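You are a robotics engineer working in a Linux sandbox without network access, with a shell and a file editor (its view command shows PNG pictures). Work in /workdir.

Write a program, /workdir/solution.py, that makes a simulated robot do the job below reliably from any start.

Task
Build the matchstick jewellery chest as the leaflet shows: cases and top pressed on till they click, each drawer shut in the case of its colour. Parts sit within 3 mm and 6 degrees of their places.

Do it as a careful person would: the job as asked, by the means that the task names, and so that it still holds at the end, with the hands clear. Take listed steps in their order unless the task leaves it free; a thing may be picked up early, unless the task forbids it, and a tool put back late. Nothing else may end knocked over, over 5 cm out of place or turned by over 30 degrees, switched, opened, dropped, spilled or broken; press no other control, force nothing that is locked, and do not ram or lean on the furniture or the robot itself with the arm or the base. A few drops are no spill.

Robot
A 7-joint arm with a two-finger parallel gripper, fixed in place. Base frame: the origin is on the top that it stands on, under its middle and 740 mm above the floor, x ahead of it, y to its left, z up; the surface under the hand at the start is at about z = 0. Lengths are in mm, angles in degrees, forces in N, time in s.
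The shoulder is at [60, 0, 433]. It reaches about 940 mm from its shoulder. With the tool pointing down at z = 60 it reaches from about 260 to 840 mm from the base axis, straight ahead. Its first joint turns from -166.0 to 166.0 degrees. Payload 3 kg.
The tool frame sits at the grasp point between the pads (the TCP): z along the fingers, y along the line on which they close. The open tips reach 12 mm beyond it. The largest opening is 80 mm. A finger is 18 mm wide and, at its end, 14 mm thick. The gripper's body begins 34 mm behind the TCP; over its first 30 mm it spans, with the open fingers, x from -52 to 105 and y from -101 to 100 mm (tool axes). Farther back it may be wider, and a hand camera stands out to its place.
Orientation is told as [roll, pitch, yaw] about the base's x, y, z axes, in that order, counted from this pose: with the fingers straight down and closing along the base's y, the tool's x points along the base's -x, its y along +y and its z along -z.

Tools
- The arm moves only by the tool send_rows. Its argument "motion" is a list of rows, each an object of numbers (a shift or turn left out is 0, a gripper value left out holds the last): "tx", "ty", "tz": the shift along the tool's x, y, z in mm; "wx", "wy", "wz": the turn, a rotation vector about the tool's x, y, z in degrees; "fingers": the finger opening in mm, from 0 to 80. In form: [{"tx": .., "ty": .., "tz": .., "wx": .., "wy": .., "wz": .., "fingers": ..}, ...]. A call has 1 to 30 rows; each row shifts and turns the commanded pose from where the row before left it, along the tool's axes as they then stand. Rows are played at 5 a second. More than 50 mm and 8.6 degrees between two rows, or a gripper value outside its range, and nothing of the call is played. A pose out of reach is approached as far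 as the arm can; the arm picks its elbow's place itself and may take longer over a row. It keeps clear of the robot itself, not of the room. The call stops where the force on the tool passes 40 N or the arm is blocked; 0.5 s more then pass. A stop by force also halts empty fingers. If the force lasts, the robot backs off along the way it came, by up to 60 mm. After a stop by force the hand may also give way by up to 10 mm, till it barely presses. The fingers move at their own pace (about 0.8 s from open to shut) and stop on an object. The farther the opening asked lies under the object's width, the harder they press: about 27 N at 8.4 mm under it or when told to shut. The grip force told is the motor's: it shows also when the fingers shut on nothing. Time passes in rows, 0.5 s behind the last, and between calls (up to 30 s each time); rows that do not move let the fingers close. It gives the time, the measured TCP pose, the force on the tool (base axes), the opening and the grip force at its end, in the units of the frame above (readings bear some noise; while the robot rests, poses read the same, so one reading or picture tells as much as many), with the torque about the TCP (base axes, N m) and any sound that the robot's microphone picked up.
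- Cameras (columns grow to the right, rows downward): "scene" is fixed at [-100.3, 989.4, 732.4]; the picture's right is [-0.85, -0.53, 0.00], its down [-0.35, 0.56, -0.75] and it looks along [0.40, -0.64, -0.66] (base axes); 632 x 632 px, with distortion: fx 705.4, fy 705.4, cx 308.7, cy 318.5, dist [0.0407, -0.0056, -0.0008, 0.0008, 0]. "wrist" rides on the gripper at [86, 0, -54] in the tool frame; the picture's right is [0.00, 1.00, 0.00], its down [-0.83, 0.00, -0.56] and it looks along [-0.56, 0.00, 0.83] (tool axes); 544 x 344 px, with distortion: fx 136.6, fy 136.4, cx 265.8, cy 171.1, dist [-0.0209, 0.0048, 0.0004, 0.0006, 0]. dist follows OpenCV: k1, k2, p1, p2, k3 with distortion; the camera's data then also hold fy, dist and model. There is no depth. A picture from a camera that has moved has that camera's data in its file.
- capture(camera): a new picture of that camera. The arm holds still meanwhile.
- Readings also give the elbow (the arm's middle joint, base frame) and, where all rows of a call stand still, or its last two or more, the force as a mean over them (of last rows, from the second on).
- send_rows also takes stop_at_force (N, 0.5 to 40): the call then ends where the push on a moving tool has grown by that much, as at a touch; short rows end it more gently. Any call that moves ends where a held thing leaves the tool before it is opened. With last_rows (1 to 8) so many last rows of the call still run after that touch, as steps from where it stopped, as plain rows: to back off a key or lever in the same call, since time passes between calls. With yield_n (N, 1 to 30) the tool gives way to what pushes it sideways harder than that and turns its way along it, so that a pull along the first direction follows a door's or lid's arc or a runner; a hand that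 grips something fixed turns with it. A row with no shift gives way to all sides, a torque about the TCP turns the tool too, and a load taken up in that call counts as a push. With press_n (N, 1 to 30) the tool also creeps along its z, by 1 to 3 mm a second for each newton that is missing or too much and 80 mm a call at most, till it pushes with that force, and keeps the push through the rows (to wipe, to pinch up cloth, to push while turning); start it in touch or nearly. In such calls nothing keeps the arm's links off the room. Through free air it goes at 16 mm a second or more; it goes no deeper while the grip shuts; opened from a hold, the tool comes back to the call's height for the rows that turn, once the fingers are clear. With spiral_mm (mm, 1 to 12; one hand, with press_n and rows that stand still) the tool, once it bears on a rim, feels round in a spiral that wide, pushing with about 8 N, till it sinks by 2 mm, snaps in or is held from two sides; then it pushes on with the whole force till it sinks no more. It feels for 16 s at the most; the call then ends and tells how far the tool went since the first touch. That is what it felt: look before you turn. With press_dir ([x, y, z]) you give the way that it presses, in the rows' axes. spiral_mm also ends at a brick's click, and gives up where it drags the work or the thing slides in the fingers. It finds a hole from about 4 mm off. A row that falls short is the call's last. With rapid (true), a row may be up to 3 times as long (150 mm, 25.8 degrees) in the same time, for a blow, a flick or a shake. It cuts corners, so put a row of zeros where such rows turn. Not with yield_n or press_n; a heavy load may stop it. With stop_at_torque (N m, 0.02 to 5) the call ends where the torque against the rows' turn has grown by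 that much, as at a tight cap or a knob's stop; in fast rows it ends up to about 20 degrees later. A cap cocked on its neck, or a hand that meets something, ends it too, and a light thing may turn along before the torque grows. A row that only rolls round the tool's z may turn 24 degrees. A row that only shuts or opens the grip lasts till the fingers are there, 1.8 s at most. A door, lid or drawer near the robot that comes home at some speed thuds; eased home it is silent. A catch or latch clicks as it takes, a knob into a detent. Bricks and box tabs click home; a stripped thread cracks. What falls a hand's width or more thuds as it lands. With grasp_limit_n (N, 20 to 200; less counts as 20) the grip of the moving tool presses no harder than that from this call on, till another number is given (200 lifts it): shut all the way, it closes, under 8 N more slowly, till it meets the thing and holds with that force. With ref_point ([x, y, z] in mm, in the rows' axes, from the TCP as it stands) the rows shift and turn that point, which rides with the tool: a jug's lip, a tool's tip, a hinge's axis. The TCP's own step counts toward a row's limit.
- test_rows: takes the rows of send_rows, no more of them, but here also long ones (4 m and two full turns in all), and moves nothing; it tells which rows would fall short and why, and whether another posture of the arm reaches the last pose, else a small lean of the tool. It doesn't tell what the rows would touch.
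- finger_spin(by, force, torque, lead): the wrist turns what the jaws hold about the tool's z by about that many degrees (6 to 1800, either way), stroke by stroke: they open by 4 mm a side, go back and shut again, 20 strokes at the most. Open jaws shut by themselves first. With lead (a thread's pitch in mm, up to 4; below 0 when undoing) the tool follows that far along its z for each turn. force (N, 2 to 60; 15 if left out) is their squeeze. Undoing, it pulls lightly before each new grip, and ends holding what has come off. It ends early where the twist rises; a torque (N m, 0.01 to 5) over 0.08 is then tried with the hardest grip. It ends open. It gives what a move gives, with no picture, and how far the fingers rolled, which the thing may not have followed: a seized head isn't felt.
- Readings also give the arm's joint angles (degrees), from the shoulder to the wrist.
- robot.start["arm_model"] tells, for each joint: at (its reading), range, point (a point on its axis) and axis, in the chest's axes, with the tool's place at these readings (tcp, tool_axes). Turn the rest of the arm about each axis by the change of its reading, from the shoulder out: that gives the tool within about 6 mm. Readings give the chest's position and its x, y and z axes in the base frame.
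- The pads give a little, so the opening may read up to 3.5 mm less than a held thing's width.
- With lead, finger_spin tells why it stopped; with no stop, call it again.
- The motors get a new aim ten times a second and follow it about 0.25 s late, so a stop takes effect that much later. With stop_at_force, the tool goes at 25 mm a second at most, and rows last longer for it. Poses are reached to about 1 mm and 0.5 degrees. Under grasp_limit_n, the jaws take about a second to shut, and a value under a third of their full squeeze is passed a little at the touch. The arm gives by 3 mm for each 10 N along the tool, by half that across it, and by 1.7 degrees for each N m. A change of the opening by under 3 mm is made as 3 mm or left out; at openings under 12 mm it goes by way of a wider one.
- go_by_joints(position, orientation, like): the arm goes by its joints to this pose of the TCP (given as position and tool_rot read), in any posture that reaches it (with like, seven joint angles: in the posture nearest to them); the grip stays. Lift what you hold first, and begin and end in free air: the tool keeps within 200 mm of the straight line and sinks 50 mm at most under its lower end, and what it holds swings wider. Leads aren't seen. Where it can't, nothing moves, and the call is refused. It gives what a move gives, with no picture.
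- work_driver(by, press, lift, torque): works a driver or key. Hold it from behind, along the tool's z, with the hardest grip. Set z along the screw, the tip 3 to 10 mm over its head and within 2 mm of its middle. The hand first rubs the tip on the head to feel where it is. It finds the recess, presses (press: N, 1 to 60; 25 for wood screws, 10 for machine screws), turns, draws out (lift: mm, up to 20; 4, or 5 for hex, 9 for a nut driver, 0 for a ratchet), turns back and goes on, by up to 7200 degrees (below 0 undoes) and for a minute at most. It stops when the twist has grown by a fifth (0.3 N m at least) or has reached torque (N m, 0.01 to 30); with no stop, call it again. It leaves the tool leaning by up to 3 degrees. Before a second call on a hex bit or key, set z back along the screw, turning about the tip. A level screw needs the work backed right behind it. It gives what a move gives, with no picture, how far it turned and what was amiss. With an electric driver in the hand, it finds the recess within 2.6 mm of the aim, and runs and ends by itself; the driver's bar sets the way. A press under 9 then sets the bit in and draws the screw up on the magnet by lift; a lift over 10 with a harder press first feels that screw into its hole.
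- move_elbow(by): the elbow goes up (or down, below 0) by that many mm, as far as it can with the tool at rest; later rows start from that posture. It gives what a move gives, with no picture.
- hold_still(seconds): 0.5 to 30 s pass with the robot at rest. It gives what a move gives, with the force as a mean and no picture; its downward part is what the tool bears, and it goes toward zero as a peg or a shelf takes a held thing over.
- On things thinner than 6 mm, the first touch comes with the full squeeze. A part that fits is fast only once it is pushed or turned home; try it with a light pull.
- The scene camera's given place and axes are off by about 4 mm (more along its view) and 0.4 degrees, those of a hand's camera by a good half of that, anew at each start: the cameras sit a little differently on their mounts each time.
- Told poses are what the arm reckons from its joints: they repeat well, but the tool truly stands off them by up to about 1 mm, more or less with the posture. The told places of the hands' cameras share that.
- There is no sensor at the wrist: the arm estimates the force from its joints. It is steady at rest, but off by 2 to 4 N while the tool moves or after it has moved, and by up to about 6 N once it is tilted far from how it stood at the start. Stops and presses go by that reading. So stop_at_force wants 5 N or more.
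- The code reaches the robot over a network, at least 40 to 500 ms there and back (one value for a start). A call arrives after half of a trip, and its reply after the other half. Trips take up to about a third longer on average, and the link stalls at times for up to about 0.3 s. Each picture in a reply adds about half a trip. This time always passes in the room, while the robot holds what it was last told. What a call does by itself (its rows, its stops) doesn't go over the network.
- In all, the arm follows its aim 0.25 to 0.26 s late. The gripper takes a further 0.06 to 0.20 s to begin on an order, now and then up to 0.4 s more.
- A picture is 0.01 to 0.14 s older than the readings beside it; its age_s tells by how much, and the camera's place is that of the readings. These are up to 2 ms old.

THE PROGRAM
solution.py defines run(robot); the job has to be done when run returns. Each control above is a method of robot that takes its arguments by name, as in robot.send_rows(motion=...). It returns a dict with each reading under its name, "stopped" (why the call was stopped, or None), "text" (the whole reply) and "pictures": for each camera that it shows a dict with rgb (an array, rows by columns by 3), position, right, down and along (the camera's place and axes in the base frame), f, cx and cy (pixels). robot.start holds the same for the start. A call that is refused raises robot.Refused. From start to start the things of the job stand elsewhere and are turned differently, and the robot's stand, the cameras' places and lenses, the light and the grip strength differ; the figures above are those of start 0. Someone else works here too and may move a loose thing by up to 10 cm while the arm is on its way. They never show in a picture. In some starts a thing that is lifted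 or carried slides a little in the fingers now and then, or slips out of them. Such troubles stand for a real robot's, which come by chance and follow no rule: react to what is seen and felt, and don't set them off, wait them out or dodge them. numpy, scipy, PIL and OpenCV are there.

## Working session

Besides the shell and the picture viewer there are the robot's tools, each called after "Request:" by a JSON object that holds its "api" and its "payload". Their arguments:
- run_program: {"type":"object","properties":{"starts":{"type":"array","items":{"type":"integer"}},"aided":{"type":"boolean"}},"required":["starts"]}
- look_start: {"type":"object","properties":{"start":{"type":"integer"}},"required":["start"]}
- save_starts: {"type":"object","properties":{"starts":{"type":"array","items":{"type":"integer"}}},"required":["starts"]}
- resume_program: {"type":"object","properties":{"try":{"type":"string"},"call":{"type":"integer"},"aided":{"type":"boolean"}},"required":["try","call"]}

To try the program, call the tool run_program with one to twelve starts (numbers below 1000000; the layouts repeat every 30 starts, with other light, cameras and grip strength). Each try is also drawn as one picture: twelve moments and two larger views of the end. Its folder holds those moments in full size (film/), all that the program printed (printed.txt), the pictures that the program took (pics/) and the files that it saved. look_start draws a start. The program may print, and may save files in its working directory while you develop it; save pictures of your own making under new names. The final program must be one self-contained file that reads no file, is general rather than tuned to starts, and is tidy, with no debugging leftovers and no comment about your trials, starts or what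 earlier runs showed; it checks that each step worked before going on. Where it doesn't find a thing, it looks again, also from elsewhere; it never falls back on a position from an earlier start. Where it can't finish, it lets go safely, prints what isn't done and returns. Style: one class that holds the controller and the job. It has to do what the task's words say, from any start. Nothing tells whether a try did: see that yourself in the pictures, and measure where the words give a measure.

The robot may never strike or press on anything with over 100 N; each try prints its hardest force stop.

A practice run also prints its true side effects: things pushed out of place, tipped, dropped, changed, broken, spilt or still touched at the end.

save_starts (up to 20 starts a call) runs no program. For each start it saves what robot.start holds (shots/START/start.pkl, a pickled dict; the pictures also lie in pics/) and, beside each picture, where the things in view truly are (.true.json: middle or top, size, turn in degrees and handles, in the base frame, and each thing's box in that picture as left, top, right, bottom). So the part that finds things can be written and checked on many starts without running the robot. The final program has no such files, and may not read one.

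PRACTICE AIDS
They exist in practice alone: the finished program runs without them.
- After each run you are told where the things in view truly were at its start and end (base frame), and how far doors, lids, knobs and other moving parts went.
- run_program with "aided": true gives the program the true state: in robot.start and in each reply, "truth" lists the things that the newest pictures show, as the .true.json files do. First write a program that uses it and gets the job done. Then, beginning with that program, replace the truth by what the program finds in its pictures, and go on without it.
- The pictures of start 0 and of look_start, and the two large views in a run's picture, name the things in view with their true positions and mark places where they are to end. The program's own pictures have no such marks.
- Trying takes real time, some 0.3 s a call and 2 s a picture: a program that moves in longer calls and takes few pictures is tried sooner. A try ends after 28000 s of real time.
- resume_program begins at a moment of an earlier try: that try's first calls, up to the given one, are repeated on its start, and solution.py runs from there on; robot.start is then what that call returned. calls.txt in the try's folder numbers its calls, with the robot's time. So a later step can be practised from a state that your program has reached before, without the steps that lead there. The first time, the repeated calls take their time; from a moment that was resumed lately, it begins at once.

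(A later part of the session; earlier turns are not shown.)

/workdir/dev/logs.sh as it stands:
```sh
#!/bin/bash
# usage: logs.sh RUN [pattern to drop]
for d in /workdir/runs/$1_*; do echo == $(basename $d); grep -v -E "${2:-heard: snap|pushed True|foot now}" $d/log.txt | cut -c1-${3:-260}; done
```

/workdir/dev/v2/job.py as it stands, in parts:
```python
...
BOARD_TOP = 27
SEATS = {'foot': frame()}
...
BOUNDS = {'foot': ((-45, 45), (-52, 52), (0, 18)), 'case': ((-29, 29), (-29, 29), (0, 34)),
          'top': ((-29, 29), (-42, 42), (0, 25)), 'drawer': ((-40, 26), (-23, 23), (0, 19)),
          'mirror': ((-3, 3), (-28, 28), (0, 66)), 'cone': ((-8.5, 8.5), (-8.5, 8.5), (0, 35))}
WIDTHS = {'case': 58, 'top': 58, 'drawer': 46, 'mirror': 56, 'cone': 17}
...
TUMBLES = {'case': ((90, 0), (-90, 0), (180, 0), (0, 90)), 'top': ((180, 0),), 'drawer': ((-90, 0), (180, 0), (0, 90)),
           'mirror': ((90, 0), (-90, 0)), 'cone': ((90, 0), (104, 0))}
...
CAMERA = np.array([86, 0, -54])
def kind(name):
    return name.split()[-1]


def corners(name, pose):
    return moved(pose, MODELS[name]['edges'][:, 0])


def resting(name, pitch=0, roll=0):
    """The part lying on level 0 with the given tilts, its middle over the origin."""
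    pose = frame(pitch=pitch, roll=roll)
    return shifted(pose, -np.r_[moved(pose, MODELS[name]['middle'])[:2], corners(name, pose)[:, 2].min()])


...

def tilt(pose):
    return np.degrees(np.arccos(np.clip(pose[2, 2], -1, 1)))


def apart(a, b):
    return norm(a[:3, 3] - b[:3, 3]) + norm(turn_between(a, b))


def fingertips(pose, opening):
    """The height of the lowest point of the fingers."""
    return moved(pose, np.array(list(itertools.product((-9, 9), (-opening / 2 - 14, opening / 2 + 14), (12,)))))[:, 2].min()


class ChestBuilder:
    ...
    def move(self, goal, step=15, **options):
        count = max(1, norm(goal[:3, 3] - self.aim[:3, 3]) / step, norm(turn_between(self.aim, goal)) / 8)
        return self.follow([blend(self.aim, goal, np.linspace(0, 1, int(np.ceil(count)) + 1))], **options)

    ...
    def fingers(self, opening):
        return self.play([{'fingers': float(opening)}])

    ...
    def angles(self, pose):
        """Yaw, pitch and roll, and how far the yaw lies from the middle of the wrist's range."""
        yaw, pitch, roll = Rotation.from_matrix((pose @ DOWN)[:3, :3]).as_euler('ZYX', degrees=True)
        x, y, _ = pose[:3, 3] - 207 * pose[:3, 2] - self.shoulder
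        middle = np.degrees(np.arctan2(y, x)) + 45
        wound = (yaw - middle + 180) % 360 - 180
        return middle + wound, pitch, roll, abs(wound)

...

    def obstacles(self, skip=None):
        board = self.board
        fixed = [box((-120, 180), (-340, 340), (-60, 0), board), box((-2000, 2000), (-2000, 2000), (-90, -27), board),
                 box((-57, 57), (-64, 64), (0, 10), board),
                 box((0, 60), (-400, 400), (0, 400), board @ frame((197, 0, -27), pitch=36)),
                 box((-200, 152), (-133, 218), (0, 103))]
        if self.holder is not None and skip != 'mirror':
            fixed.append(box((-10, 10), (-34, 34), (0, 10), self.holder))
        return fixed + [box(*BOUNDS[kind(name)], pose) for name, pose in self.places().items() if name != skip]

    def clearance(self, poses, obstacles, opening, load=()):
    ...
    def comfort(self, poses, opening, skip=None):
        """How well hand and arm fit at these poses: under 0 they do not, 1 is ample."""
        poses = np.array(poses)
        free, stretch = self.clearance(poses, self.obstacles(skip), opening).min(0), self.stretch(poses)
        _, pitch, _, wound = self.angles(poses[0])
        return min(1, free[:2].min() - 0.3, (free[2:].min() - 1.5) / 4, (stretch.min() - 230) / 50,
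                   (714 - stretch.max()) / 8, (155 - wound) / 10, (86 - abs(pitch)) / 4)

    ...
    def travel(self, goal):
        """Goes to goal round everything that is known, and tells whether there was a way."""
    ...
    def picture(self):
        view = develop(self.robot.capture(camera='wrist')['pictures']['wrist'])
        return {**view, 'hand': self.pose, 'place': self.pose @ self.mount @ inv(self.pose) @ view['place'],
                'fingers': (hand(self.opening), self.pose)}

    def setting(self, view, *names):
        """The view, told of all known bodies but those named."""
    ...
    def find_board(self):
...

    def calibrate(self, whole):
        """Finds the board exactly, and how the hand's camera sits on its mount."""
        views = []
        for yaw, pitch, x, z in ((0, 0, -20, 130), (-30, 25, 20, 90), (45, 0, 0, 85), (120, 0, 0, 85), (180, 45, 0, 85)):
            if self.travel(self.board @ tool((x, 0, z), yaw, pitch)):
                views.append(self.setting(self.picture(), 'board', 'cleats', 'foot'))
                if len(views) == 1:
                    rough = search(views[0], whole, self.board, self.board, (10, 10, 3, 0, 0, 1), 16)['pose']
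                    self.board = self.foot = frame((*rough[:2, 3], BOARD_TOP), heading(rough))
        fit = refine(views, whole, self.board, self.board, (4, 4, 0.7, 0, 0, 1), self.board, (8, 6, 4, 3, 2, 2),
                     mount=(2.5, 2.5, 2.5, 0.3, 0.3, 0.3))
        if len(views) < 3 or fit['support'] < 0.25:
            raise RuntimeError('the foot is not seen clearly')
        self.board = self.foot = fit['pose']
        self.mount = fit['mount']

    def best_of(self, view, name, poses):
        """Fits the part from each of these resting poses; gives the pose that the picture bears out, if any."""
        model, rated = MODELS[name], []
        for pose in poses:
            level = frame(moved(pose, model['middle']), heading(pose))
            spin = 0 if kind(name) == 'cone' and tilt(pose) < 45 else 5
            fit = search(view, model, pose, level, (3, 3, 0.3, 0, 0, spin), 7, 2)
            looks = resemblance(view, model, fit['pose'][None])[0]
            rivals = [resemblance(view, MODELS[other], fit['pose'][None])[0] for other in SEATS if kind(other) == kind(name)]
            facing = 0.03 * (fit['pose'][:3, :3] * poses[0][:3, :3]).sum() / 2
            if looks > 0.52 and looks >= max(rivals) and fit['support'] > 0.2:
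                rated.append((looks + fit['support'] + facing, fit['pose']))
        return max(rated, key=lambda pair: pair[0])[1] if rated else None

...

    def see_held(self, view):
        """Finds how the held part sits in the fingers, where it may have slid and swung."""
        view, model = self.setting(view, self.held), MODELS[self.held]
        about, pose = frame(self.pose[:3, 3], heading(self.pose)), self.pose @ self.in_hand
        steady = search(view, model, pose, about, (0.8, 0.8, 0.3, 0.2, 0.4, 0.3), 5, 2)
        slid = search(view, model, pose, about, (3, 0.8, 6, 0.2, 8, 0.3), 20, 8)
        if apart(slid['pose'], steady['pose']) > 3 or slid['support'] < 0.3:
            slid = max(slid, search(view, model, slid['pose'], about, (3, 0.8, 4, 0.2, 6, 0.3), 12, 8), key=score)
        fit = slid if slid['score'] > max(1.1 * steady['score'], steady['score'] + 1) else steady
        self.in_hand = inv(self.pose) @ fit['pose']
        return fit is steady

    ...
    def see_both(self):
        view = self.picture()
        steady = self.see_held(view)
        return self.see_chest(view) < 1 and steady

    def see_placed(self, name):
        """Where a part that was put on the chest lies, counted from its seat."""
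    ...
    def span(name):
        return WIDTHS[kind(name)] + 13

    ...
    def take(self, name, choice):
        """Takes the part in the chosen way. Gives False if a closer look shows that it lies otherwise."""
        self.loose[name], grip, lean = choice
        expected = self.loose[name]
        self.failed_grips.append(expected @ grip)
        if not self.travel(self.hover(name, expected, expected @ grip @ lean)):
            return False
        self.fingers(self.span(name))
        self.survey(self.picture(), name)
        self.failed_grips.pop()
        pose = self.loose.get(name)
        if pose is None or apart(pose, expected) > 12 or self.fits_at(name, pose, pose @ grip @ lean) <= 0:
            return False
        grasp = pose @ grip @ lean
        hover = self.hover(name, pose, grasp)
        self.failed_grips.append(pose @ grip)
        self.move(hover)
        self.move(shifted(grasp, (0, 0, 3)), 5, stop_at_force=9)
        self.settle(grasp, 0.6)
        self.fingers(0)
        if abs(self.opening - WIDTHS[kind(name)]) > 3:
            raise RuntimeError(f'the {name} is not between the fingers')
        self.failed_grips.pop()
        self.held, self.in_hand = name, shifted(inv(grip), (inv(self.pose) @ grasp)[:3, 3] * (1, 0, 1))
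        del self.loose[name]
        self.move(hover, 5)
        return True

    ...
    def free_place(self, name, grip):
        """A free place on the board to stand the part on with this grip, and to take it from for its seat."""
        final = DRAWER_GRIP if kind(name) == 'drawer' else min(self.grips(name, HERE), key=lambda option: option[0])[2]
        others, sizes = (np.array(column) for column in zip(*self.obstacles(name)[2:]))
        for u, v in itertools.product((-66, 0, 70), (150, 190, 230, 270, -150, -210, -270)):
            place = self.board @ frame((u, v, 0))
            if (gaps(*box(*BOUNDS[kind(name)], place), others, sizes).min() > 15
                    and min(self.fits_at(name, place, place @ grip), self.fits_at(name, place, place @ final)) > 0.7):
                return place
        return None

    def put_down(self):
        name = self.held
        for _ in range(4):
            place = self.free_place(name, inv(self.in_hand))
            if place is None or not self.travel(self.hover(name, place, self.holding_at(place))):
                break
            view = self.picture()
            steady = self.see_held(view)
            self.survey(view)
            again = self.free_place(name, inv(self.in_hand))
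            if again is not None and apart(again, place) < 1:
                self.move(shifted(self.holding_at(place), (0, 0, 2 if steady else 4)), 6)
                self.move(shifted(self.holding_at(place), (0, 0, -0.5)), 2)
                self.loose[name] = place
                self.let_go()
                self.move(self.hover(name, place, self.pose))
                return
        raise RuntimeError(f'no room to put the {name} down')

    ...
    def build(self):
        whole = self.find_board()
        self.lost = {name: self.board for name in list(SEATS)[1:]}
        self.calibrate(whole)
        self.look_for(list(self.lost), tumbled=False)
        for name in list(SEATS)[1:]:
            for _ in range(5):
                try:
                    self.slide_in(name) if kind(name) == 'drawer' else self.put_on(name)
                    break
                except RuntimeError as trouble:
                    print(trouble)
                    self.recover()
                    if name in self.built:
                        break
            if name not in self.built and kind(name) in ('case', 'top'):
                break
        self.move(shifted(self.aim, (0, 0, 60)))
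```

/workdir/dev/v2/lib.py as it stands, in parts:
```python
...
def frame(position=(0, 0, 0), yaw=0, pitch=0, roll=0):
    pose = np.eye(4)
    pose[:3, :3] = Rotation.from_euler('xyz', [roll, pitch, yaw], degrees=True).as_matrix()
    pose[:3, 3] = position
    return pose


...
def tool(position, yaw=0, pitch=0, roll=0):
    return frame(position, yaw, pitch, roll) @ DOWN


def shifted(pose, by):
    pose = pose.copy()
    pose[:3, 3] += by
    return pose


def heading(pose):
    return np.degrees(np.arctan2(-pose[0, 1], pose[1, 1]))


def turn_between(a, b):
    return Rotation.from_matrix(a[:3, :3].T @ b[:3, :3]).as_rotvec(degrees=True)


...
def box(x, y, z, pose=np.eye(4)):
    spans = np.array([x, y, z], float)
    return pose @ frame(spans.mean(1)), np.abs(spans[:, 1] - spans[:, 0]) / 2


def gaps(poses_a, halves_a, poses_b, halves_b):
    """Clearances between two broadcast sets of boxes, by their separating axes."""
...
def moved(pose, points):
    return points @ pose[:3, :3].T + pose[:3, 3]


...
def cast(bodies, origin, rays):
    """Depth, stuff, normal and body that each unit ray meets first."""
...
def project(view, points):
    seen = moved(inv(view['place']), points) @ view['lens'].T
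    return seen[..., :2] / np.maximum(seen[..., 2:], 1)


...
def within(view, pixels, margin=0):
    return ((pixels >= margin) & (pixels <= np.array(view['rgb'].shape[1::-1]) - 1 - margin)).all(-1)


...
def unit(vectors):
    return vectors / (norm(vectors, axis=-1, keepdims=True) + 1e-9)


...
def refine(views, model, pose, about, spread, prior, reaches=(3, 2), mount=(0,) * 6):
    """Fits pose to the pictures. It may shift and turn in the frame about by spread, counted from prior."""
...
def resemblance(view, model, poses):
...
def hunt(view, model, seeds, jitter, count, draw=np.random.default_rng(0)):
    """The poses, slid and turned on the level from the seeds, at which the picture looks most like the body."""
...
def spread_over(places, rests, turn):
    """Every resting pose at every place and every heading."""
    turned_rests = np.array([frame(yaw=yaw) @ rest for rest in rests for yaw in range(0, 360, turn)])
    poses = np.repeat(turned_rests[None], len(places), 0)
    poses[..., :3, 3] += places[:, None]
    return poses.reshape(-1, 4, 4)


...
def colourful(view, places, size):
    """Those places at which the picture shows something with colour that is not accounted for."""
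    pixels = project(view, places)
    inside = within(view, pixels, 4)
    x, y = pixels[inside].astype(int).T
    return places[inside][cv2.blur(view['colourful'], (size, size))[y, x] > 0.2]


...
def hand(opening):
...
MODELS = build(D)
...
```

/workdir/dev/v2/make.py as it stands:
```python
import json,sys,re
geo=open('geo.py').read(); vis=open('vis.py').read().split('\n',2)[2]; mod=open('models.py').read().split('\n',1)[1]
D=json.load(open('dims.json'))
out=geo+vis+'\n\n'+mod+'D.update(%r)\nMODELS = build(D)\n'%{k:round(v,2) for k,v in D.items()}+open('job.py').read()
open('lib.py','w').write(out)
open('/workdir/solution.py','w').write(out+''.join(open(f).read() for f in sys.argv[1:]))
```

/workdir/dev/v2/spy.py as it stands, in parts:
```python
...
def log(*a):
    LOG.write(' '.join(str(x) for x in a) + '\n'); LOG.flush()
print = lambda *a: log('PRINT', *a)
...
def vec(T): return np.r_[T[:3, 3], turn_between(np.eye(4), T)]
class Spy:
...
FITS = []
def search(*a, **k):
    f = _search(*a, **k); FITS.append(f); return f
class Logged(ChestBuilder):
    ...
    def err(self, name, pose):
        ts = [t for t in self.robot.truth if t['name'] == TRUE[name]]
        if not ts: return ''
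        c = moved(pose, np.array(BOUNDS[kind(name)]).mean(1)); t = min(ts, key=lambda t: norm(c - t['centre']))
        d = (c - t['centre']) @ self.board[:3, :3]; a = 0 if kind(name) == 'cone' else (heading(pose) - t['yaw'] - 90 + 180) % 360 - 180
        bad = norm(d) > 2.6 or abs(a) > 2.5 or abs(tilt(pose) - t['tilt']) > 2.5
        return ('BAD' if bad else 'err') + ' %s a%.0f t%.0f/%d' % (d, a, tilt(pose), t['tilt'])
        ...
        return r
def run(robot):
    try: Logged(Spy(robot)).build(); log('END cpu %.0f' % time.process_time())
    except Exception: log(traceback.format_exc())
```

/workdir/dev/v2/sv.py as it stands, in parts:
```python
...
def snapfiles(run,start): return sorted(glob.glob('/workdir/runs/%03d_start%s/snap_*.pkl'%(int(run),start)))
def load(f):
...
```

```bash
cd /workdir/dev/v2; python - <<'E'
s=open('job.py').read()
a=s.index("    def best_of(self"); b=s.index("    def see_held(self")
new='''    def plain(self, view, name, pose):
        """Whether the picture would show the part well if it lay at pose."""
        origin, points = view['place'][:3, 3], corners(name, pose)
        distance = norm(points - origin, axis=1)
        unhidden = cast(view['others'], origin, unit(points - origin))[0] > distance - 8
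        return (unhidden & within(view, project(view, points), 6) & (distance < 330)).mean() > 0.8

    def locate(self, views, name, pose):
        """Fits a resting part to the first picture, then to all that show it; gives a rating (0 for none) and the pose."""
        model = MODELS[name]
        level = frame(moved(pose, model['middle']), heading(pose))
        spread = (3, 3, 0.3, 0, 0, 0 if kind(name) == 'cone' and tilt(pose) < 45 else 5)
        fit = search(views[0], model, pose, level, spread, 7, 2)
        views = views[:1] + [view for view in views[1:] if self.plain(view, name, fit['pose'])]
        if len(views) > 1:
            fit = refine(views, model, fit['pose'], level, spread, pose, (4, 3, 2))
        looks = {other: np.mean([resemblance(view, MODELS[other], fit['pose'][None]) for view in views])
                 for other in SEATS if kind(other) == kind(name)}
        likely = looks[name] > 0.55 and looks[name] >= max(looks.values()) and fit['support'] > 0.25
        return (looks[name] + fit['support']) * likely, fit['pose']

    def candidates(self, view, name, tumbled):
        rests = [resting(name, *tilts) for tilts in ((0, 0), *TUMBLES[kind(name)] * tumbled)]
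        grid = np.mgrid[-330:200:6, -540:540:6, 0:1].reshape(3, -1).T
        on_board = (np.abs(grid - (30, 0, 0)) < (150, 340, 1)).all(1)
        grid[~on_board, 2] = -BOARD_TOP
        places = moved(self.board, grid[on_board | tumbled])
        places = places[norm(places[:, :2] - view['place'][:2, 3], axis=1) < 1.2 * (view['place'][2, 3] - BOARD_TOP)]
        seeds = np.concatenate([spread_over(colourful(view, places + rise, 7) - rise, [rest], 15) for rest in rests
                                for rise in [moved(rest, MODELS[name]['middle'])]])
        poses = hunt(view, MODELS[name], seeds, 3, 4)
        if kind(name) == 'case':
            poses = [min((pose @ frame(yaw=yaw) for yaw in (0, 90, 180, 270)[:4 if tilt(pose) < 45 else 1]),
                         key=lambda pose: norm(turn_between(pose, self.lost[name]))) for pose in poses]
        if kind(name) in ('mirror', 'top'):
            poses += [pose @ frame(yaw=180) for pose in poses[:1] if tilt(pose) < 45]
        return [pose for k, pose in enumerate(poses) if all(apart(pose, other) > 8 for other in poses[:k])]

    def find(self, views, tumbled):
        """Looks for the missing parts in the first picture, and takes the finds that all pictures bear out best."""
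        views = [self.setting(view) for view in views]
        finds = [(*self.locate(views, name, pose), name) for name in self.lost for pose in self.candidates(views[0], name, tumbled)]
        for rating, pose, name in sorted(finds, key=lambda find: -find[0]):
            others, sizes = (np.array(column) for column in zip(*self.obstacles(name)[2:]))
            if rating and name in self.lost and gaps(*box(*BOUNDS[kind(name)], pose), others, sizes).min() > -5:
                self.loose[name] = pose
                del self.lost[name]
                if name == 'mirror' and self.holder is None:
                    self.holder = pose

    def survey(self, view, target=None):
        """Checks that the loose parts which the picture shows still lie where they did."""
        for name, pose in list(self.loose.items()):
            near = self.setting(view, name)
            if name == target:
                there, self.loose[name] = self.locate([near], name, pose)
            else:
                there = not self.plain(near, name, pose) or resemblance(near, MODELS[name], pose[None])[0] > 0.4
            if not there:
                self.lost[name] = self.loose.pop(name)

    def look_down_on(self, spot):
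        poses = [tool((0, 0, 0), heading(self.board) + yaw, pitch) for yaw in (0, 180, 90, -90) for pitch in (14, 0)]
        poses.sort(key=lambda pose: abs(self.angles(shifted(pose, spot))[0] - self.angles(self.pose)[0]))
        for height, pose in itertools.product((190, 250, 330), poses):
            pose = shifted(pose, np.r_[spot[:2], BOARD_TOP + height] - pose[:3, :3] @ CAMERA)
            if self.comfort([pose], self.opening + 25) > 0.9 and self.travel(pose):
                return self.picture()
        return None

    def look_for(self, names, views=(), tumbled=True):
        """Looks from one place after another until the named parts are found."""
        spots = [(30, -220), (30, 220), (70, 0), (130, -260), (-60, -230), (-40, 260), (120, 200), (-70, 0)]
        if tumbled:
            spots += [(-210, v) for v in (0, 220, -220)] + [(30, 430), (30, -430)]
        spots = list(moved(self.board, np.c_[spots, np.zeros(len(spots))]))
        if tumbled and names[0] in self.lost:
            last = self.lost[names[0]][:3, 3]
            spots = sorted([last] + spots, key=lambda spot: norm((spot - last)[:2]))
        for spot in spots:
            if not self.lost.keys() & names:
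                return
            view = self.look_down_on(spot)
            if view:
                views = [view, *views[:6]]
                self.survey(view)
                self.find(views, tumbled)

'''
s=s[:a]+new+s[b:]
s=s.replace("""        self.mount = fit['mount']
""","""        self.mount = fit['mount']
        return [self.mounted(view) for view in views]
""")
s=s.replace("""        return {**view, 'hand': self.pose, 'place': self.pose @ self.mount @ inv(self.pose) @ view['place'],
                'fingers': (hand(self.opening), self.pose)}
""","""        return self.mounted({**view, 'hand': self.pose, 'fingers': (hand(self.opening), self.pose)})

    def mounted(self, view):
        return {**view, 'place': view['hand'] @ self.mount @ inv(view['hand']) @ view['place']}
""")
s=s.replace("""                views.append(self.setting(self.picture(), 'board', 'cleats', 'foot'))
                if len(views) == 1:""","""                view = self.picture()
                views.append({**view, 'others': [view['fingers']]})
                if len(views) == 1:""")
s=s.replace("""        self.calibrate(whole)
        self.look_for(list(self.lost), tumbled=False)
""","""        self.look_for(list(self.lost), self.calibrate(whole), tumbled=False)
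""")
s=s.replace("""        self.survey(self.picture(), name)
        self.failed_grips.pop()
""","""        view = self.picture()
        self.survey(view, name)
        self.find([view], False)
        self.failed_grips.pop()
""")
s=s.replace("""            self.survey(view)
            again =""","""            self.survey(view)
            self.find([view], False)
            again =""")
open('job.py','w').write(s)
s=open('spy.py').read()
a=s.index("    def calibrate("); b=s.index("    def see_held(")
s=s[:a]+'''    def calibrate(self, whole):
        r = super().calibrate(whole); log('mount', vec(self.mount).round(2).tolist(), 'board', self.board[:3, 3], '%.2f' % heading(self.board), self.err('foot', self.foot)); return r
    def find(self, views, tumbled):
        t = time.process_time(); before = list(self.lost); super().find(views, tumbled); t = time.process_time() - t
        for name in before:
            if name in self.loose:
                e = self.err(name, self.loose[name])
                if len(before) < 3 or e.startswith('BAD'): log('  FOUND', self.nsnap - 1, name, vec(inv(self.board) @ self.loose[name]), e, '%.0fs' % t)
        if before and len(self.lost) < 4: log('  missing', self.nsnap - 1, list(self.lost), '%.0fs' % t)
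    def locate(self, views, name, pose):
        r = super().locate(views, name, pose); self.last_best = (r[0], FITS[-1]['support']); return r
    def survey(self, view, target=None):
        super().survey(view, target)
        if target: log(' hover', self.nsnap - 1, target, '%.2f/%.2f' % self.last_best, target in self.loose and self.err(target, self.loose[target]), 'lost' * bool(self.lost), *self.lost)
'''+s[b:]
open('spy.py','w').write(s)
open('only_survey.py','w').write('''
def run(robot):
    b = Logged(Spy(robot))
    try:
        whole = b.find_board()
        b.lost = {name: b.board for name in list(SEATS)[1:]}
        b.look_for(list(b.lost), b.calibrate(whole), tumbled=False)
        log('END cpu %.0f' % time.process_time(), b.nsnap)
    except Exception: log(traceback.format_exc())
''')
E
python make.py spy.py only_survey.py; python -c "import lib"
```

```text
(no output)
```

Request:
{"api": "run_program", "payload": {"starts": [0,7,11,9,2,10], "aided": true}}

```text
start 0: the program ran to its end; ended at 60 s after 29 calls; force stops 0; side effects: none; picture: runs/024_start0/film.png
truly, at the start (base frame, mm): red little drawer middle [328.0, 180.0, 36.0], turned -90.0 degrees; green little drawer middle [228.0, 280.0, 36.0], turned -90.0 degrees; blue little drawer middle [228.0, 180.0, 36.0], turned -90.0 degrees; yellow little drawer middle [328.0, 280.0, 36.0], turned -90.0 degrees; little mirror middle [429.0, 425.0, 60.0], turned -90.0 degrees; ring cone middle [425.0, 175.0, 45.0], turned -90.0 degrees; ring cone middle [425.0, 120.0, 45.0], turned -90.0 degrees; red drawer case middle [237.0, 705.0, 44.0], turned -90.0 degrees; green drawer case middle [367.0, 585.0, 44.0], turned -90.0 degrees; blue drawer case middle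 [237.0, 585.0, 44.0], turned -90.0 degrees; yellow drawer case middle [367.0, 705.0, 44.0], turned -90.0 degrees; chest top middle [425.0, 265.0, 40.0], turned -90.0 degrees; chest foot middle [287.0, 425.0, 36.0], turned -90.0 degrees; drawer work board middle [317.0, 425.0, 19.0], turned -90.0 degrees; jewellery chest leaflet middle [589.0, 406.0, 133.0], turned -88.0 degrees
truly, at the end (base frame, mm): red little drawer middle [328.0, 180.0, 36.0], turned -90.0 degrees; green little drawer middle [228.0, 280.0, 36.0], turned -90.0 degrees; blue little drawer middle [228.0, 180.0, 36.0], turned -90.0 degrees; yellow little drawer middle [328.0, 280.0, 36.0], turned -90.0 degrees; little mirror middle [429.0, 425.0, 60.0], turned -90.0 degrees; ring cone middle [425.0, 175.0, 45.0], turned -90.0 degrees; ring cone middle [425.0, 120.0, 45.0], turned -90.0 degrees; red drawer case middle [237.0, 705.0, 44.0], turned -90.0 degrees; green drawer case middle [367.0, 585.0, 44.0], turned -90.0 degrees; blue drawer case middle [237.0, 585.0, 44.0], turned -90.0 degrees; yellow drawer case middle [367.0, 705.0, 44.0], turned -90.0 degrees; chest top middle [425.0, 265.0, 40.0], turned -90.0 degrees; jewellery chest leaflet middle [589.0, 406.0, 133.0], turned -88.0 degrees; drawer work board middle [317.0, 425.0, 19.0], turned -90.0 degrees; chest foot middle [287.0, 425.0, 36.0], turned -90.0 degrees

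start 7: the program ran to its end; ended at 55 s after 29 calls; force stops 0; side effects: none; picture: runs/024_start7/film.png
truly, at the start (base frame, mm): red little drawer middle [359.0, -34.0, 36.0], turned -135.0 degrees; green little drawer middle [360.0, 107.0, 36.0], turned -135.0 degrees; blue little drawer middle [289.0, 36.0, 36.0], turned -135.0 degrees; yellow little drawer middle [430.0, 36.0, 36.0], turned -135.0 degrees; little mirror middle [604.0, 68.0, 60.0], turned -135.0 degrees; ring cone middle [424.0, -106.0, 45.0], turned -135.0 degrees; ring cone middle [385.0, -145.0, 45.0], turned -135.0 degrees; red drawer case middle [666.0, 401.0, 44.0], turned -135.0 degrees; green drawer case middle [673.0, 225.0, 44.0], turned -135.0 degrees; blue drawer case middle [581.0, 317.0, 44.0], turned -135.0 degrees; yellow drawer case middle [758.0, 310.0, 44.0], turned -135.0 degrees; chest top middle [488.0, -43.0, 40.0], turned -135.0 degrees; jewellery chest leaflet middle [682.0, -80.0, 133.0], turned -133.0 degrees; chest foot middle [503.0, 168.0, 36.0], turned -135.0 degrees; drawer work board middle [525.0, 147.0, 19.0], turned -135.0 degrees
truly, at the end (base frame, mm): red little drawer middle [359.0, -34.0, 36.0], turned -135.0 degrees; green little drawer middle [360.0, 107.0, 36.0], turned -135.0 degrees; blue little drawer middle [289.0, 36.0, 36.0], turned -135.0 degrees; yellow little drawer middle [430.0, 36.0, 36.0], turned -135.0 degrees; little mirror middle [604.0, 68.0, 60.0], turned -135.0 degrees; ring cone middle [424.0, -106.0, 45.0], turned -135.0 degrees; ring cone middle [385.0, -145.0, 45.0], turned -135.0 degrees; red drawer case middle [666.0, 401.0, 44.0], turned -135.0 degrees; green drawer case middle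 [673.0, 225.0, 44.0], turned -135.0 degrees; blue drawer case middle [581.0, 317.0, 44.0], turned -135.0 degrees; yellow drawer case middle [758.0, 310.0, 44.0], turned -135.0 degrees; chest top middle [488.0, -43.0, 40.0], turned -135.0 degrees; jewellery chest leaflet middle [682.0, -80.0, 133.0], turned -133.0 degrees; drawer work board middle [525.0, 147.0, 19.0], turned -135.0 degrees; chest foot middle [503.0, 168.0, 36.0], turned -135.0 degrees

start 11: the program ran to its end; ended at 69 s after 37 calls; force stops 0; side effects: none; picture: runs/024_start11/film.png
truly, at the start (base frame, mm): red little drawer middle [328.0, 180.0, 36.0], turned -90.0 degrees; green little drawer middle [228.0, 280.0, 36.0], turned -90.0 degrees; blue little drawer middle [228.0, 180.0, 36.0], turned -90.0 degrees; yellow little drawer middle [328.0, 280.0, 36.0], turned -90.0 degrees; little mirror middle [429.0, 425.0, 60.0], turned -90.0 degrees; ring cone middle [425.0, 175.0, 45.0], turned -90.0 degrees; ring cone middle [425.0, 120.0, 45.0], turned -90.0 degrees; red drawer case middle [237.0, 705.0, 44.0], turned -90.0 degrees; green drawer case middle [367.0, 585.0, 44.0], turned -90.0 degrees; blue drawer case middle [237.0, 585.0, 44.0], turned -90.0 degrees; yellow drawer case middle [367.0, 705.0, 44.0], turned -90.0 degrees; chest top middle [425.0, 265.0, 40.0], turned -90.0 degrees; chest foot middle [287.0, 425.0, 36.0], turned -90.0 degrees; drawer work board middle [317.0, 425.0, 19.0], turned -90.0 degrees
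truly, at the end (base frame, mm): red little drawer middle [328.0, 180.0, 36.0], turned -90.0 degrees; blue little drawer middle [228.0, 180.0, 36.0], turned -90.0 degrees; little mirror middle [429.0, 425.0, 60.0], turned -90.0 degrees; ring cone middle [425.0, 175.0, 45.0], turned -90.0 degrees; ring cone middle [425.0, 120.0, 45.0], turned -90.0 degrees; red drawer case middle [237.0, 705.0, 44.0], turned -90.0 degrees; green drawer case middle [367.0, 585.0, 44.0], turned -90.0 degrees; blue drawer case middle [237.0, 585.0, 44.0], turned -90.0 degrees; yellow drawer case middle [367.0, 705.0, 44.0], turned -90.0 degrees; chest top middle [425.0, 265.0, 40.0], turned -90.0 degrees; chest foot middle [287.0, 425.0, 36.0], turned -90.0 degrees; drawer work board middle [317.0, 425.0, 19.0], turned -90.0 degrees

start 9: the program ran to its end; ended at 50 s after 26 calls; force stops 0; side effects: none; picture: runs/024_start9/film.png
truly, at the start (base frame, mm): red little drawer middle [230.0, -228.0, 36.0], turned 180.0 degrees; green little drawer middle [330.0, -128.0, 36.0], turned 180.0 degrees; blue little drawer middle [230.0, -128.0, 36.0], turned 180.0 degrees; yellow little drawer middle [330.0, -228.0, 36.0], turned 180.0 degrees; little mirror middle [475.0, -329.0, 60.0], turned 180.0 degrees; ring cone middle [225.0, -325.0, 45.0], turned 180.0 degrees; ring cone middle [170.0, -325.0, 45.0], turned 180.0 degrees; red drawer case middle [755.0, -137.0, 44.0], turned 180.0 degrees; green drawer case middle [635.0, -267.0, 44.0], turned 180.0 degrees; blue drawer case middle [635.0, -137.0, 44.0], turned 180.0 degrees; yellow drawer case middle [755.0, -267.0, 44.0], turned 180.0 degrees; chest top middle [315.0, -325.0, 40.0], turned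 180.0 degrees; chest foot middle [475.0, -187.0, 36.0], turned 180.0 degrees; drawer work board middle [475.0, -217.0, 19.0], turned 180.0 degrees; jewellery chest leaflet middle [515.0, -497.0, 133.0], turned -180.0 degrees
truly, at the end (base frame, mm): green little drawer middle [330.0, -128.0, 36.0], turned 180.0 degrees; blue little drawer middle [230.0, -128.0, 36.0], turned 180.0 degrees; yellow little drawer middle [330.0, -228.0, 36.0], turned 180.0 degrees; little mirror middle [475.0, -329.0, 60.0], turned 180.0 degrees; red drawer case middle [755.0, -137.0, 44.0], turned 180.0 degrees; green drawer case middle [635.0, -267.0, 44.0], turned 180.0 degrees; blue drawer case middle [635.0, -137.0, 44.0], turned 180.0 degrees; yellow drawer case middle [755.0, -267.0, 44.0], turned 180.0 degrees; chest top middle [315.0, -325.0, 40.0], turned 180.0 degrees; chest foot middle [475.0, -187.0, 36.0], turned 180.0 degrees; drawer work board middle [475.0, -217.0, 19.0], turned 180.0 degrees; jewellery chest leaflet middle [515.0, -497.0, 133.0], turned -180.0 degrees

start 2: the program ran to its end; ended at 62 s after 29 calls; force stops 0; side effects: none; picture: runs/024_start2/film.png
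truly, at the start (base frame, mm): red little drawer middle [328.0, 230.0, 36.0], turned -90.0 degrees; green little drawer middle [228.0, 330.0, 36.0], turned -90.0 degrees; blue little drawer middle [228.0, 230.0, 36.0], turned -90.0 degrees; yellow little drawer middle [328.0, 330.0, 36.0], turned -90.0 degrees; little mirror middle [429.0, 475.0, 60.0], turned -90.0 degrees; ring cone middle [425.0, 225.0, 45.0], turned -90.0 degrees; ring cone middle [425.0, 170.0, 45.0], turned -90.0 degrees; red drawer case middle [237.0, 755.0, 44.0], turned -90.0 degrees; green drawer case middle [367.0, 635.0, 44.0], turned -90.0 degrees; blue drawer case middle [237.0, 635.0, 44.0], turned -90.0 degrees; yellow drawer case middle [367.0, 755.0, 44.0], turned -90.0 degrees; chest top middle [425.0, 315.0, 40.0], turned -90.0 degrees; chest foot middle [287.0, 475.0, 36.0], turned -90.0 degrees; drawer work board middle [317.0, 475.0, 19.0], turned -90.0 degrees; jewellery chest leaflet middle [587.0, 475.0, 133.0], turned -90.0 degrees
truly, at the end (base frame, mm): red little drawer middle [328.0, 230.0, 36.0], turned -90.0 degrees; green little drawer middle [228.0, 330.0, 36.0], turned -90.0 degrees; blue little drawer middle [228.0, 230.0, 36.0], turned -90.0 degrees; yellow little drawer middle [328.0, 330.0, 36.0], turned -90.0 degrees; little mirror middle [429.0, 475.0, 60.0], turned -90.0 degrees; ring cone middle [425.0, 225.0, 45.0], turned -90.0 degrees; ring cone middle [425.0, 170.0, 45.0], turned -90.0 degrees; red drawer case middle [237.0, 755.0, 44.0], turned -90.0 degrees; green drawer case middle [367.0, 635.0, 44.0], turned -90.0 degrees; blue drawer case middle [237.0, 635.0, 44.0], turned -90.0 degrees; yellow drawer case middle [367.0, 755.0, 44.0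], turned -90.0 degrees; chest top middle [425.0, 315.0, 40.0], turned -90.0 degrees; jewellery chest leaflet middle [587.0, 475.0, 133.0], turned -90.0 degrees; drawer work board middle [317.0, 475.0, 19.0], turned -90.0 degrees; chest foot middle [287.0, 475.0, 36.0], turned -90.0 degrees

start 10: the program ran to its end; ended at 68 s after 38 calls; force stops 0; side effects: none; picture: runs/024_start10/film.png
truly, at the start (base frame, mm): red little drawer middle [278.0, 180.0, 36.0], turned -90.0 degrees; green little drawer middle [178.0, 280.0, 36.0], turned -90.0 degrees; blue little drawer middle [178.0, 180.0, 36.0], turned -90.0 degrees; yellow little drawer middle [278.0, 280.0, 36.0], turned -90.0 degrees; little mirror middle [379.0, 425.0, 60.0], turned -90.0 degrees; ring cone middle [375.0, 175.0, 45.0], turned -90.0 degrees; ring cone middle [375.0, 120.0, 45.0], turned -90.0 degrees; red drawer case middle [187.0, 705.0, 44.0], turned -90.0 degrees; green drawer case middle [317.0, 585.0, 44.0], turned -90.0 degrees; blue drawer case middle [187.0, 585.0, 44.0], turned -90.0 degrees; yellow drawer case middle [317.0, 705.0, 44.0], turned -90.0 degrees; chest top middle [375.0, 265.0, 40.0], turned -90.0 degrees; chest foot middle [237.0, 425.0, 36.0], turned -90.0 degrees; drawer work board middle [267.0, 425.0, 19.0], turned -90.0 degrees; jewellery chest leaflet middle [545.0, 338.0, 133.0], turned -91.0 degrees
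truly, at the end (base frame, mm): green little drawer middle [178.0, 280.0, 36.0], turned -90.0 degrees; blue little drawer middle [178.0, 180.0, 36.0], turned -90.0 degrees; yellow little drawer middle [278.0, 280.0, 36.0], turned -90.0 degrees; little mirror middle [379.0, 425.0, 60.0], turned -90.0 degrees; red drawer case middle [187.0, 705.0, 44.0], turned -90.0 degrees; green drawer case middle [317.0, 585.0, 44.0], turned -90.0 degrees; blue drawer case middle [187.0, 585.0, 44.0], turned -90.0 degrees; yellow drawer case middle [317.0, 705.0, 44.0], turned -90.0 degrees; chest top middle [375.0, 265.0, 40.0], turned -90.0 degrees; chest foot middle [237.0, 425.0, 36.0], turned -90.0 degrees; drawer work board middle [267.0, 425.0, 19.0], turned -90.0 degrees; jewellery chest leaflet middle [545.0, 338.0, 133.0], turned -91.0 degrees
```

```bash
cd /workdir; bash dev/logs.sh 024
```

```text
== 024_start0
mount [-1.04, 1.01, 0.9, -0.28, -0.01, 0.19] board [286.6 424.   26. ] -0.09 err [-0.4 -1.  -1. ] a-0 t0/0
  missing 7 ['left cone'] 1s
  FOUND 8 left cone [ 138.4 -249.9    0.    -0.    -0.  -117.1] err [-0.4 -1.2 -1.4] a0 t0/0 0s
  missing 8 [] 0s
END cpu 19 9
== 024_start10
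mount [2.01, 2.68, -3.54, 0.2, -0.17, -0.22] board [238.  426.3  26.7] 0.05 err [ 1.   1.3 -0.3] a0 t0/0
  missing 6 ['blue drawer', 'mirror', 'left cone'] 2s
  missing 7 ['blue drawer', 'left cone'] 1s
  FOUND 8 left cone [ 137.4 -305.3    0.     0.     0.   147.1] err [ 0.7  1.2 -0.8] a0 t0/0 1s
  missing 8 ['blue drawer'] 1s
  missing 9 ['blue drawer'] 0s
  missing 10 ['blue drawer'] 0s
  missing 11 ['blue drawer'] 0s
END cpu 21 12
== 024_start11
mount [-2.88, 0.5, 2.05, 0.13, -0.18, 0.1] board [286.4 425.7  25.4] 0.13 err [-0.6  0.7 -1.6] a0 t0/0
  missing 8 ['blue case', 'top'] 1s
  FOUND 9 top [ 137.6 -160.1    0.2    0.     0.     0.2] err [-0.6  0.8 -1.9] a0 t0/0 0s
  missing 9 ['blue case'] 0s
  FOUND 10 blue case [-50.  159.9   0.2   0.    0.    0.1] err [-0.9  0.5 -1.4] a0 t0/0 0s
  missing 10 [] 0s
END cpu 22 11
== 024_start2
mount [-0.49, -2.62, -0.49, -0.09, -0.08, 0.18] board [286.7 472.9  27.2] -0.17 err [-0.3 -2.1  0.2] a-0 t0/0
  missing 6 ['right cone'] 2s
  missing 7 ['right cone'] 0s
  FOUND 8 right cone [ 138.4 -305.1   -0.     0.     0.   -74.8] BAD [-0.8 -2.5 -0.3] a0 t0/0 0s
  missing 8 [] 0s
END cpu 19 9
== 024_start7
mount [-1.43, 1.97, -3.56, -0.18, -0.21, -0.02] board [505.2 167.7  26.9] -44.91 err [ 1.8  1.3 -0.1] a0 t0/0
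  FOUND 5 right cone [ 138.1 -249.6   -0.    -0.    -0.   -95.1] BAD [ 2.4  1.5 -0.6] a0 t0/0 7s
  missing 7 ['red drawer', 'left cone'] 1s
  FOUND 8 red drawer [  47.2 -244.6    0.1    0.     0.    -0. ] err [1.3 1.4 0.5] a0 t0/0 1s
  FOUND 8 left cone [ 137.4 -305.2    0.     0.     0.    72.4] err [ 1.8  1.1 -0.6] a0 t0/0 1s
  missing 8 [] 1s
END cpu 20 9
== 024_start9
mount [-2.44, -2.68, 3.24, 0.0, -0.12, -0.19] board [ 473.9 -188.    27.5] -90.01 err [ 1.  -1.1  0.5] a-0 t0/0
  missing 6 ['green case', 'mirror'] 2s
  FOUND 7 green case [ 80.  159.6   0.1   0.    0.   -0. ] err [ 1.1 -1.5  0.6] a-0 t0/0 1s
  FOUND 7 mirror [141.5  -0.4  -0.2   0.    0.   -0.6] err [ 0.5 -1.5  0.3] a-1 t0/0 1s
  missing 7 [] 1s
END cpu 19 8
```

```bash
cd /workdir/dev/v2; export OMP_NUM_THREADS=1; cat > t11.py <<'E'
from sv import *
import lib,time
np.set_printoptions(suppress=True,precision=2,linewidth=200)
fs=snapfiles(sys.argv[1],sys.argv[2]); name=sys.argv[3]
S=[load(f) for f in fs]; b=S[-1][0]
for k in range(5): S[k]=(S[k][0],b.mounted(S[k][1]),S[k][2])
b.loose.pop(name,None); b.lost[name]=b.board
V=[b.setting(s[1]) for s in S]
for k in eval(sys.argv[4]):
    views=V[:k+1][::-1][:7]
    for pose in b.candidates(views[0],name,False):
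        r,p=b.locate(views,name,pose); q=inv(b.board)@p
        print(k,'%.2f'%r,q[:2,3].round(),'%.0f'%heading(q),[ '%d: '%(k-i)+' '.join('%.2f'%resemblance(v,MODELS[o],p[None])[0] for o in SEATS if kind(o)==kind(name))+' s%.2f'%refine([v],MODELS[name],p,p,(.3,)*6,p,(2,))['support'] for i,v in enumerate(views) if i==0 or b.plain(v,name,p)])
E
python t11.py 24 10 'blue drawer' "[5,8,9]"; python t11.py 24 11 'blue case' "[6,7]";  python t11.py 24 11 'top' "[5,7,8]"; python t11.py 24 7 'red drawer' "[5]"; python sv.py 24 10 "range(5,11)" 3 1 1
```

```text
5 1.32 [ -53. -245.] -0 ['5: 0.57 0.47 0.70 0.47 s0.61']
5 1.31 [ -53. -245.] 0 ['5: 0.57 0.47 0.70 0.47 s0.61']
5 1.30 [ -53. -245.] 0 ['5: 0.56 0.46 0.70 0.46 s0.61']
5 1.32 [ -53. -245.] -0 ['5: 0.57 0.47 0.71 0.47 s0.61']
8 1.30 [ -53. -245.] -0 ['8: 0.48 0.48 0.72 0.48 s0.52', '5: 0.57 0.47 0.71 0.47 s0.61']
8 1.30 [ -53. -245.] -0 ['8: 0.48 0.48 0.72 0.48 s0.52', '5: 0.57 0.47 0.70 0.47 s0.61']
8 1.30 [ -53. -245.] -0 ['8: 0.48 0.48 0.73 0.48 s0.52', '5: 0.57 0.47 0.71 0.47 s0.61']
8 1.28 [ -53. -245.] -0 ['8: 0.49 0.48 0.73 0.48 s0.52', '5: 0.57 0.47 0.71 0.47 s0.61']
6 0.00 [-51. 170.] -47 ['6: 0.32 0.27 0.46 0.26 s0.05', '3: 0.48 0.37 0.45 0.37 s0.06', '2: 0.38 0.30 0.47 0.30 s0.06', '1: 0.32 0.31 0.46 0.32 s0.03', '0: 0.36 0.29 0.49 0.30 s0.04']
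6 0.00 [-50. 172.] -1 ['6: 0.26 0.26 0.52 0.25 s0.15', '3: 0.50 0.34 0.38 0.34 s0.17', '1: 0.31 0.29 0.51 0.30 s0.13', '0: 0.30 0.28 0.46 0.29 s0.21']
7 0.00 [-62. 160.] 0 ['7: 0.39 0.38 0.46 0.38 s0.31', '3: 0.36 0.36 0.62 0.36 s0.20', '2: 0.36 0.34 0.60 0.34 s0.25', '1: 0.35 0.34 0.71 0.34 s0.21']
7 0.00 [-75. 160.] -1 ['7: 0.36 0.36 0.48 0.36 s0.21', '3: 0.32 0.30 0.52 0.30 s0.14', '2: 0.28 0.27 0.46 0.28 s0.16', '1: 0.31 0.30 0.55 0.30 s0.14']
5 0.00 [ 138. -160.] -0 ['5: 0.74 s0.26', '4: 0.80 s0.31', '2: 0.68 s0.18']
5 0.00 [ 138. -160.] -180 ['5: 0.68 s0.19', '4: 0.71 s0.21', '2: 0.65 s0.14']
8 0.00 [ 138. -160.] -0 ['8: 0.67 s0.27', '5: 0.74 s0.27', '4: 0.81 s0.30', '2: 0.68 s0.18']
8 0.00 [ 138. -160.] 180 ['8: 0.61 s0.20', '5: 0.68 s0.19', '4: 0.71 s0.21', '2: 0.65 s0.14']
5 1.28 [  47. -245.] 0 ['5: 0.63 0.38 0.38 0.38 s0.57', '4: 0.85 0.52 0.53 0.52 s0.53']
5 0.87 [  47. -238.] 0 ['5: 0.50 0.31 0.31 0.31 s0.29', '4: 0.70 0.46 0.48 0.46 s0.25']
5 0.00 [  44. -251.] -49 ['5: 0.46 0.32 0.32 0.33 s0.07', '4: 0.56 0.41 0.38 0.45 s0.07']
```

View /workdir/tmp/a.png

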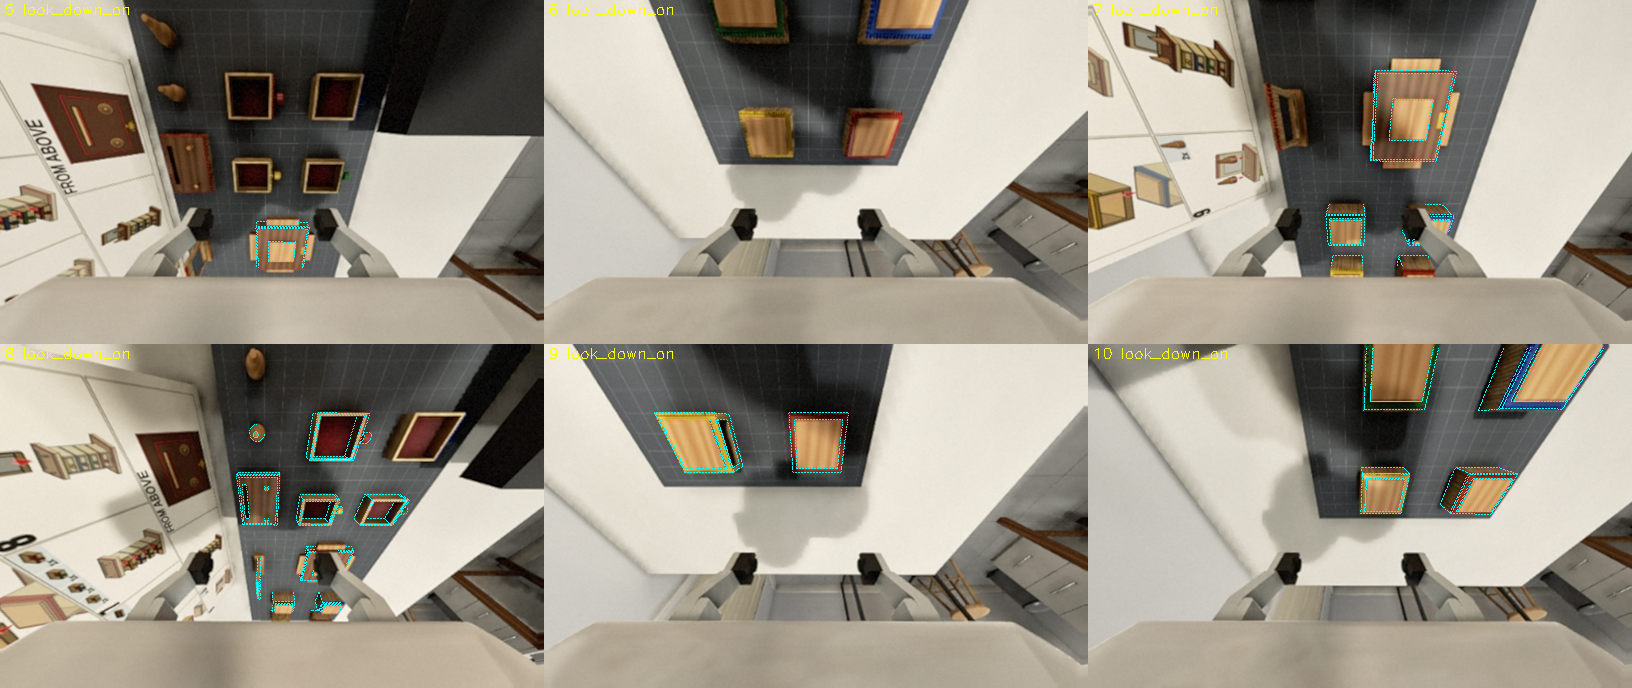

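```bash
cd /workdir/dev/v2; export OMP_NUM_THREADS=1; cat > t12.py <<'E'
from sv import *
def gape(view, side):
    def mean(ys, zs):
        pts = np.array([(-29, y, z) for y in ys for z in zs], float)
        return cv2.remap(view['rgb'], project(view, moved(side, pts))[None].astype(np.float32), None, cv2.INTER_LINEAR).mean()
    ys=np.arange(-18,19,3)
    return (mean(ys, (16, 19, 22)) + 5) / (mean(ys, (2.5, 4.5)) + 5)
for run,start in [(24,0),(24,7),(24,11),(24,9),(24,2),(24,10)]:
    S=[load(f) for f in snapfiles(run,start)]; b=S[-1][0]
    for k in range(5): S[k]=(S[k][0],b.mounted(S[k][1]),S[k][2])
    o,c=[],[]
    for _,v,_ in S:
        for n,p in b.loose.items():
            if kind(n)=='case' and b.plain(b.setting(v,n),n,p):
                for yaw in (0,90,180,270):
                    side=p@frame(yaw=yaw); d=v['place'][:3,3]-moved(side,np.array([-29,0,15.])); cs=-unit(d)@side[:3,0]
                    px=30*cs*137/norm(d)
                    if px>5: (c if yaw else o).append('%.2f(%d)'%(gape(v,side),px))
    print(start,'OPEN',*sorted(o)); print('   CLOSED',*sorted(c))
E
python t12.py
```

```text
0 OPEN 0.26(5) 0.39(6)
   CLOSED 1.28(5) 1.31(11) 1.34(10) 1.42(9) 1.45(11) 1.46(11) 1.48(5) 1.49(10) 1.49(8) 1.54(12)
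7 OPEN 0.19(5) 0.38(6)
   CLOSED 1.14(5) 1.35(10) 1.43(10) 1.53(9) 1.54(11) 1.57(10) 1.59(12) 1.77(10)
11 OPEN 0.23(6) 0.36(6)
   CLOSED 1.20(5) 1.30(10) 1.32(10) 1.38(11) 1.43(8)
9 OPEN
   CLOSED 1.30(11) 1.31(12) 1.35(6) 1.45(12)
2 OPEN 0.23(5) 0.54(6)
   CLOSED 1.32(10) 1.35(11) 1.37(8) 1.42(10) 1.51(11) 1.54(11) 1.57(12)
10 OPEN 0.22(6) 0.43(9) 0.50(6)
   CLOSED 1.21(5) 1.30(10) 1.34(10) 1.38(5) 1.44(8) 1.46(10) 1.48(10) 1.48(10) 1.55(12) 1.58(10) 1.98(9)
```

```bash
cd /workdir/dev/v2; python - <<'E'
s=open('job.py').read()
s=s.replace("""def fingertips(pose, opening):""","""def front_shade(view, pose):
    \"\"\"Brightness of a case's front, over that of the sill under it: low where it is open, and 0.8 where unseen.\"\"\"
    origin = view['place'][:3, 3]
    points = moved(pose, np.array(list(itertools.product([-29], range(-18, 19, 3), (2.5, 4.5, 16, 19, 22)))))
    rays, distance = unit(points - origin), norm(points - origin, axis=1)
    pixels = project(view, points)
    if (rays @ pose[:3, 0] < distance / 750).any() or (cast(view['others'], origin, rays)[0] < distance).any():
        return 0.8
    shades = cv2.remap(view['rgb'], pixels[None].astype(np.float32), None, cv2.INTER_LINEAR).reshape(-1, 5, 3) + 5
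    return shades[:, 2:].mean() / shades[:, :2].mean() if within(view, pixels).all() else 0.8


def fingertips(pose, opening):""")
s=s.replace("""        looks = {other: np.mean([resemblance(view, MODELS[other], fit['pose'][None]) for view in views])
                 for other in SEATS if kind(other) == kind(name)}
        likely = looks[name] > 0.55 and looks[name] >= max(looks.values()) and fit['support'] > 0.25
        return (looks[name] + fit['support']) * likely, fit['pose']
""","""        pose = fit['pose']
        if kind(name) == 'case' and tilt(pose) < 45:
            pose = min((pose @ frame(yaw=yaw) for yaw in (0, 90, 180, 270)),
                       key=lambda pose: sum(front_shade(view, pose) for view in views))
        looks = {other: np.mean([resemblance(view, MODELS[other], pose[None]) for view in views])
                 for other in SEATS if kind(other) == kind(name)}
        likely = looks[name] > 0.55 and looks[name] >= max(looks.values()) and fit['support'] > 0.2
        return (looks[name] + fit['support']) * likely, pose
""")
s=s.replace("""            others, sizes = (np.array(column) for column in zip(*self.obstacles(name)[2:]))
            if rating and name in self.lost and gaps(*box(*BOUNDS[kind(name)], pose), others, sizes).min() > -5:
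""","""            if rating and name in self.lost and room_for(name, pose, self.boxes()) > -5:
""")
s=s.replace("""        return fixed + [box(*BOUNDS[kind(name)], pose) for name, pose in self.places().items() if name != skip]
""","""        return fixed + self.boxes(skip)
""")
s=s.replace("""    def obstacles(self, skip=None):""","""    def boxes(self, skip=None):
        return [box(*BOUNDS[kind(name)], pose) for name, pose in self.places().items() if name != skip]

    def obstacles(self, skip=None):""")
s=s.replace("""        others, sizes = (np.array(column) for column in zip(*self.obstacles(name)[2:]))
        for u, v in""","""        for u, v in""")
s=s.replace("""            if (gaps(*box(*BOUNDS[kind(name)], place), others, sizes).min() > 15
""","""            if (room_for(name, place, self.obstacles(name)[2:]) > 15
""")
s=s.replace("""def tilt(pose):""","""def room_for(name, pose, boxes):
    return gaps(*box(*BOUNDS[kind(name)], pose), *map(np.array, zip(*boxes))).min()


def tilt(pose):""")
s=s.replace("""        if abs(self.opening - WIDTHS[kind(name)]) > 3:
            raise RuntimeError(f'the {name} is not between the fingers')
""","""        if abs(self.opening - WIDTHS[kind(name)]) > 3:
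            self.fingers(self.span(name))
            self.move(hover, 5)
            self.lost[name] = self.loose.pop(name)
            return False
""")
open('job.py','w').write(s)
E
python make.py spy.py; python -c "import lib"
```

```text
(no output)
```

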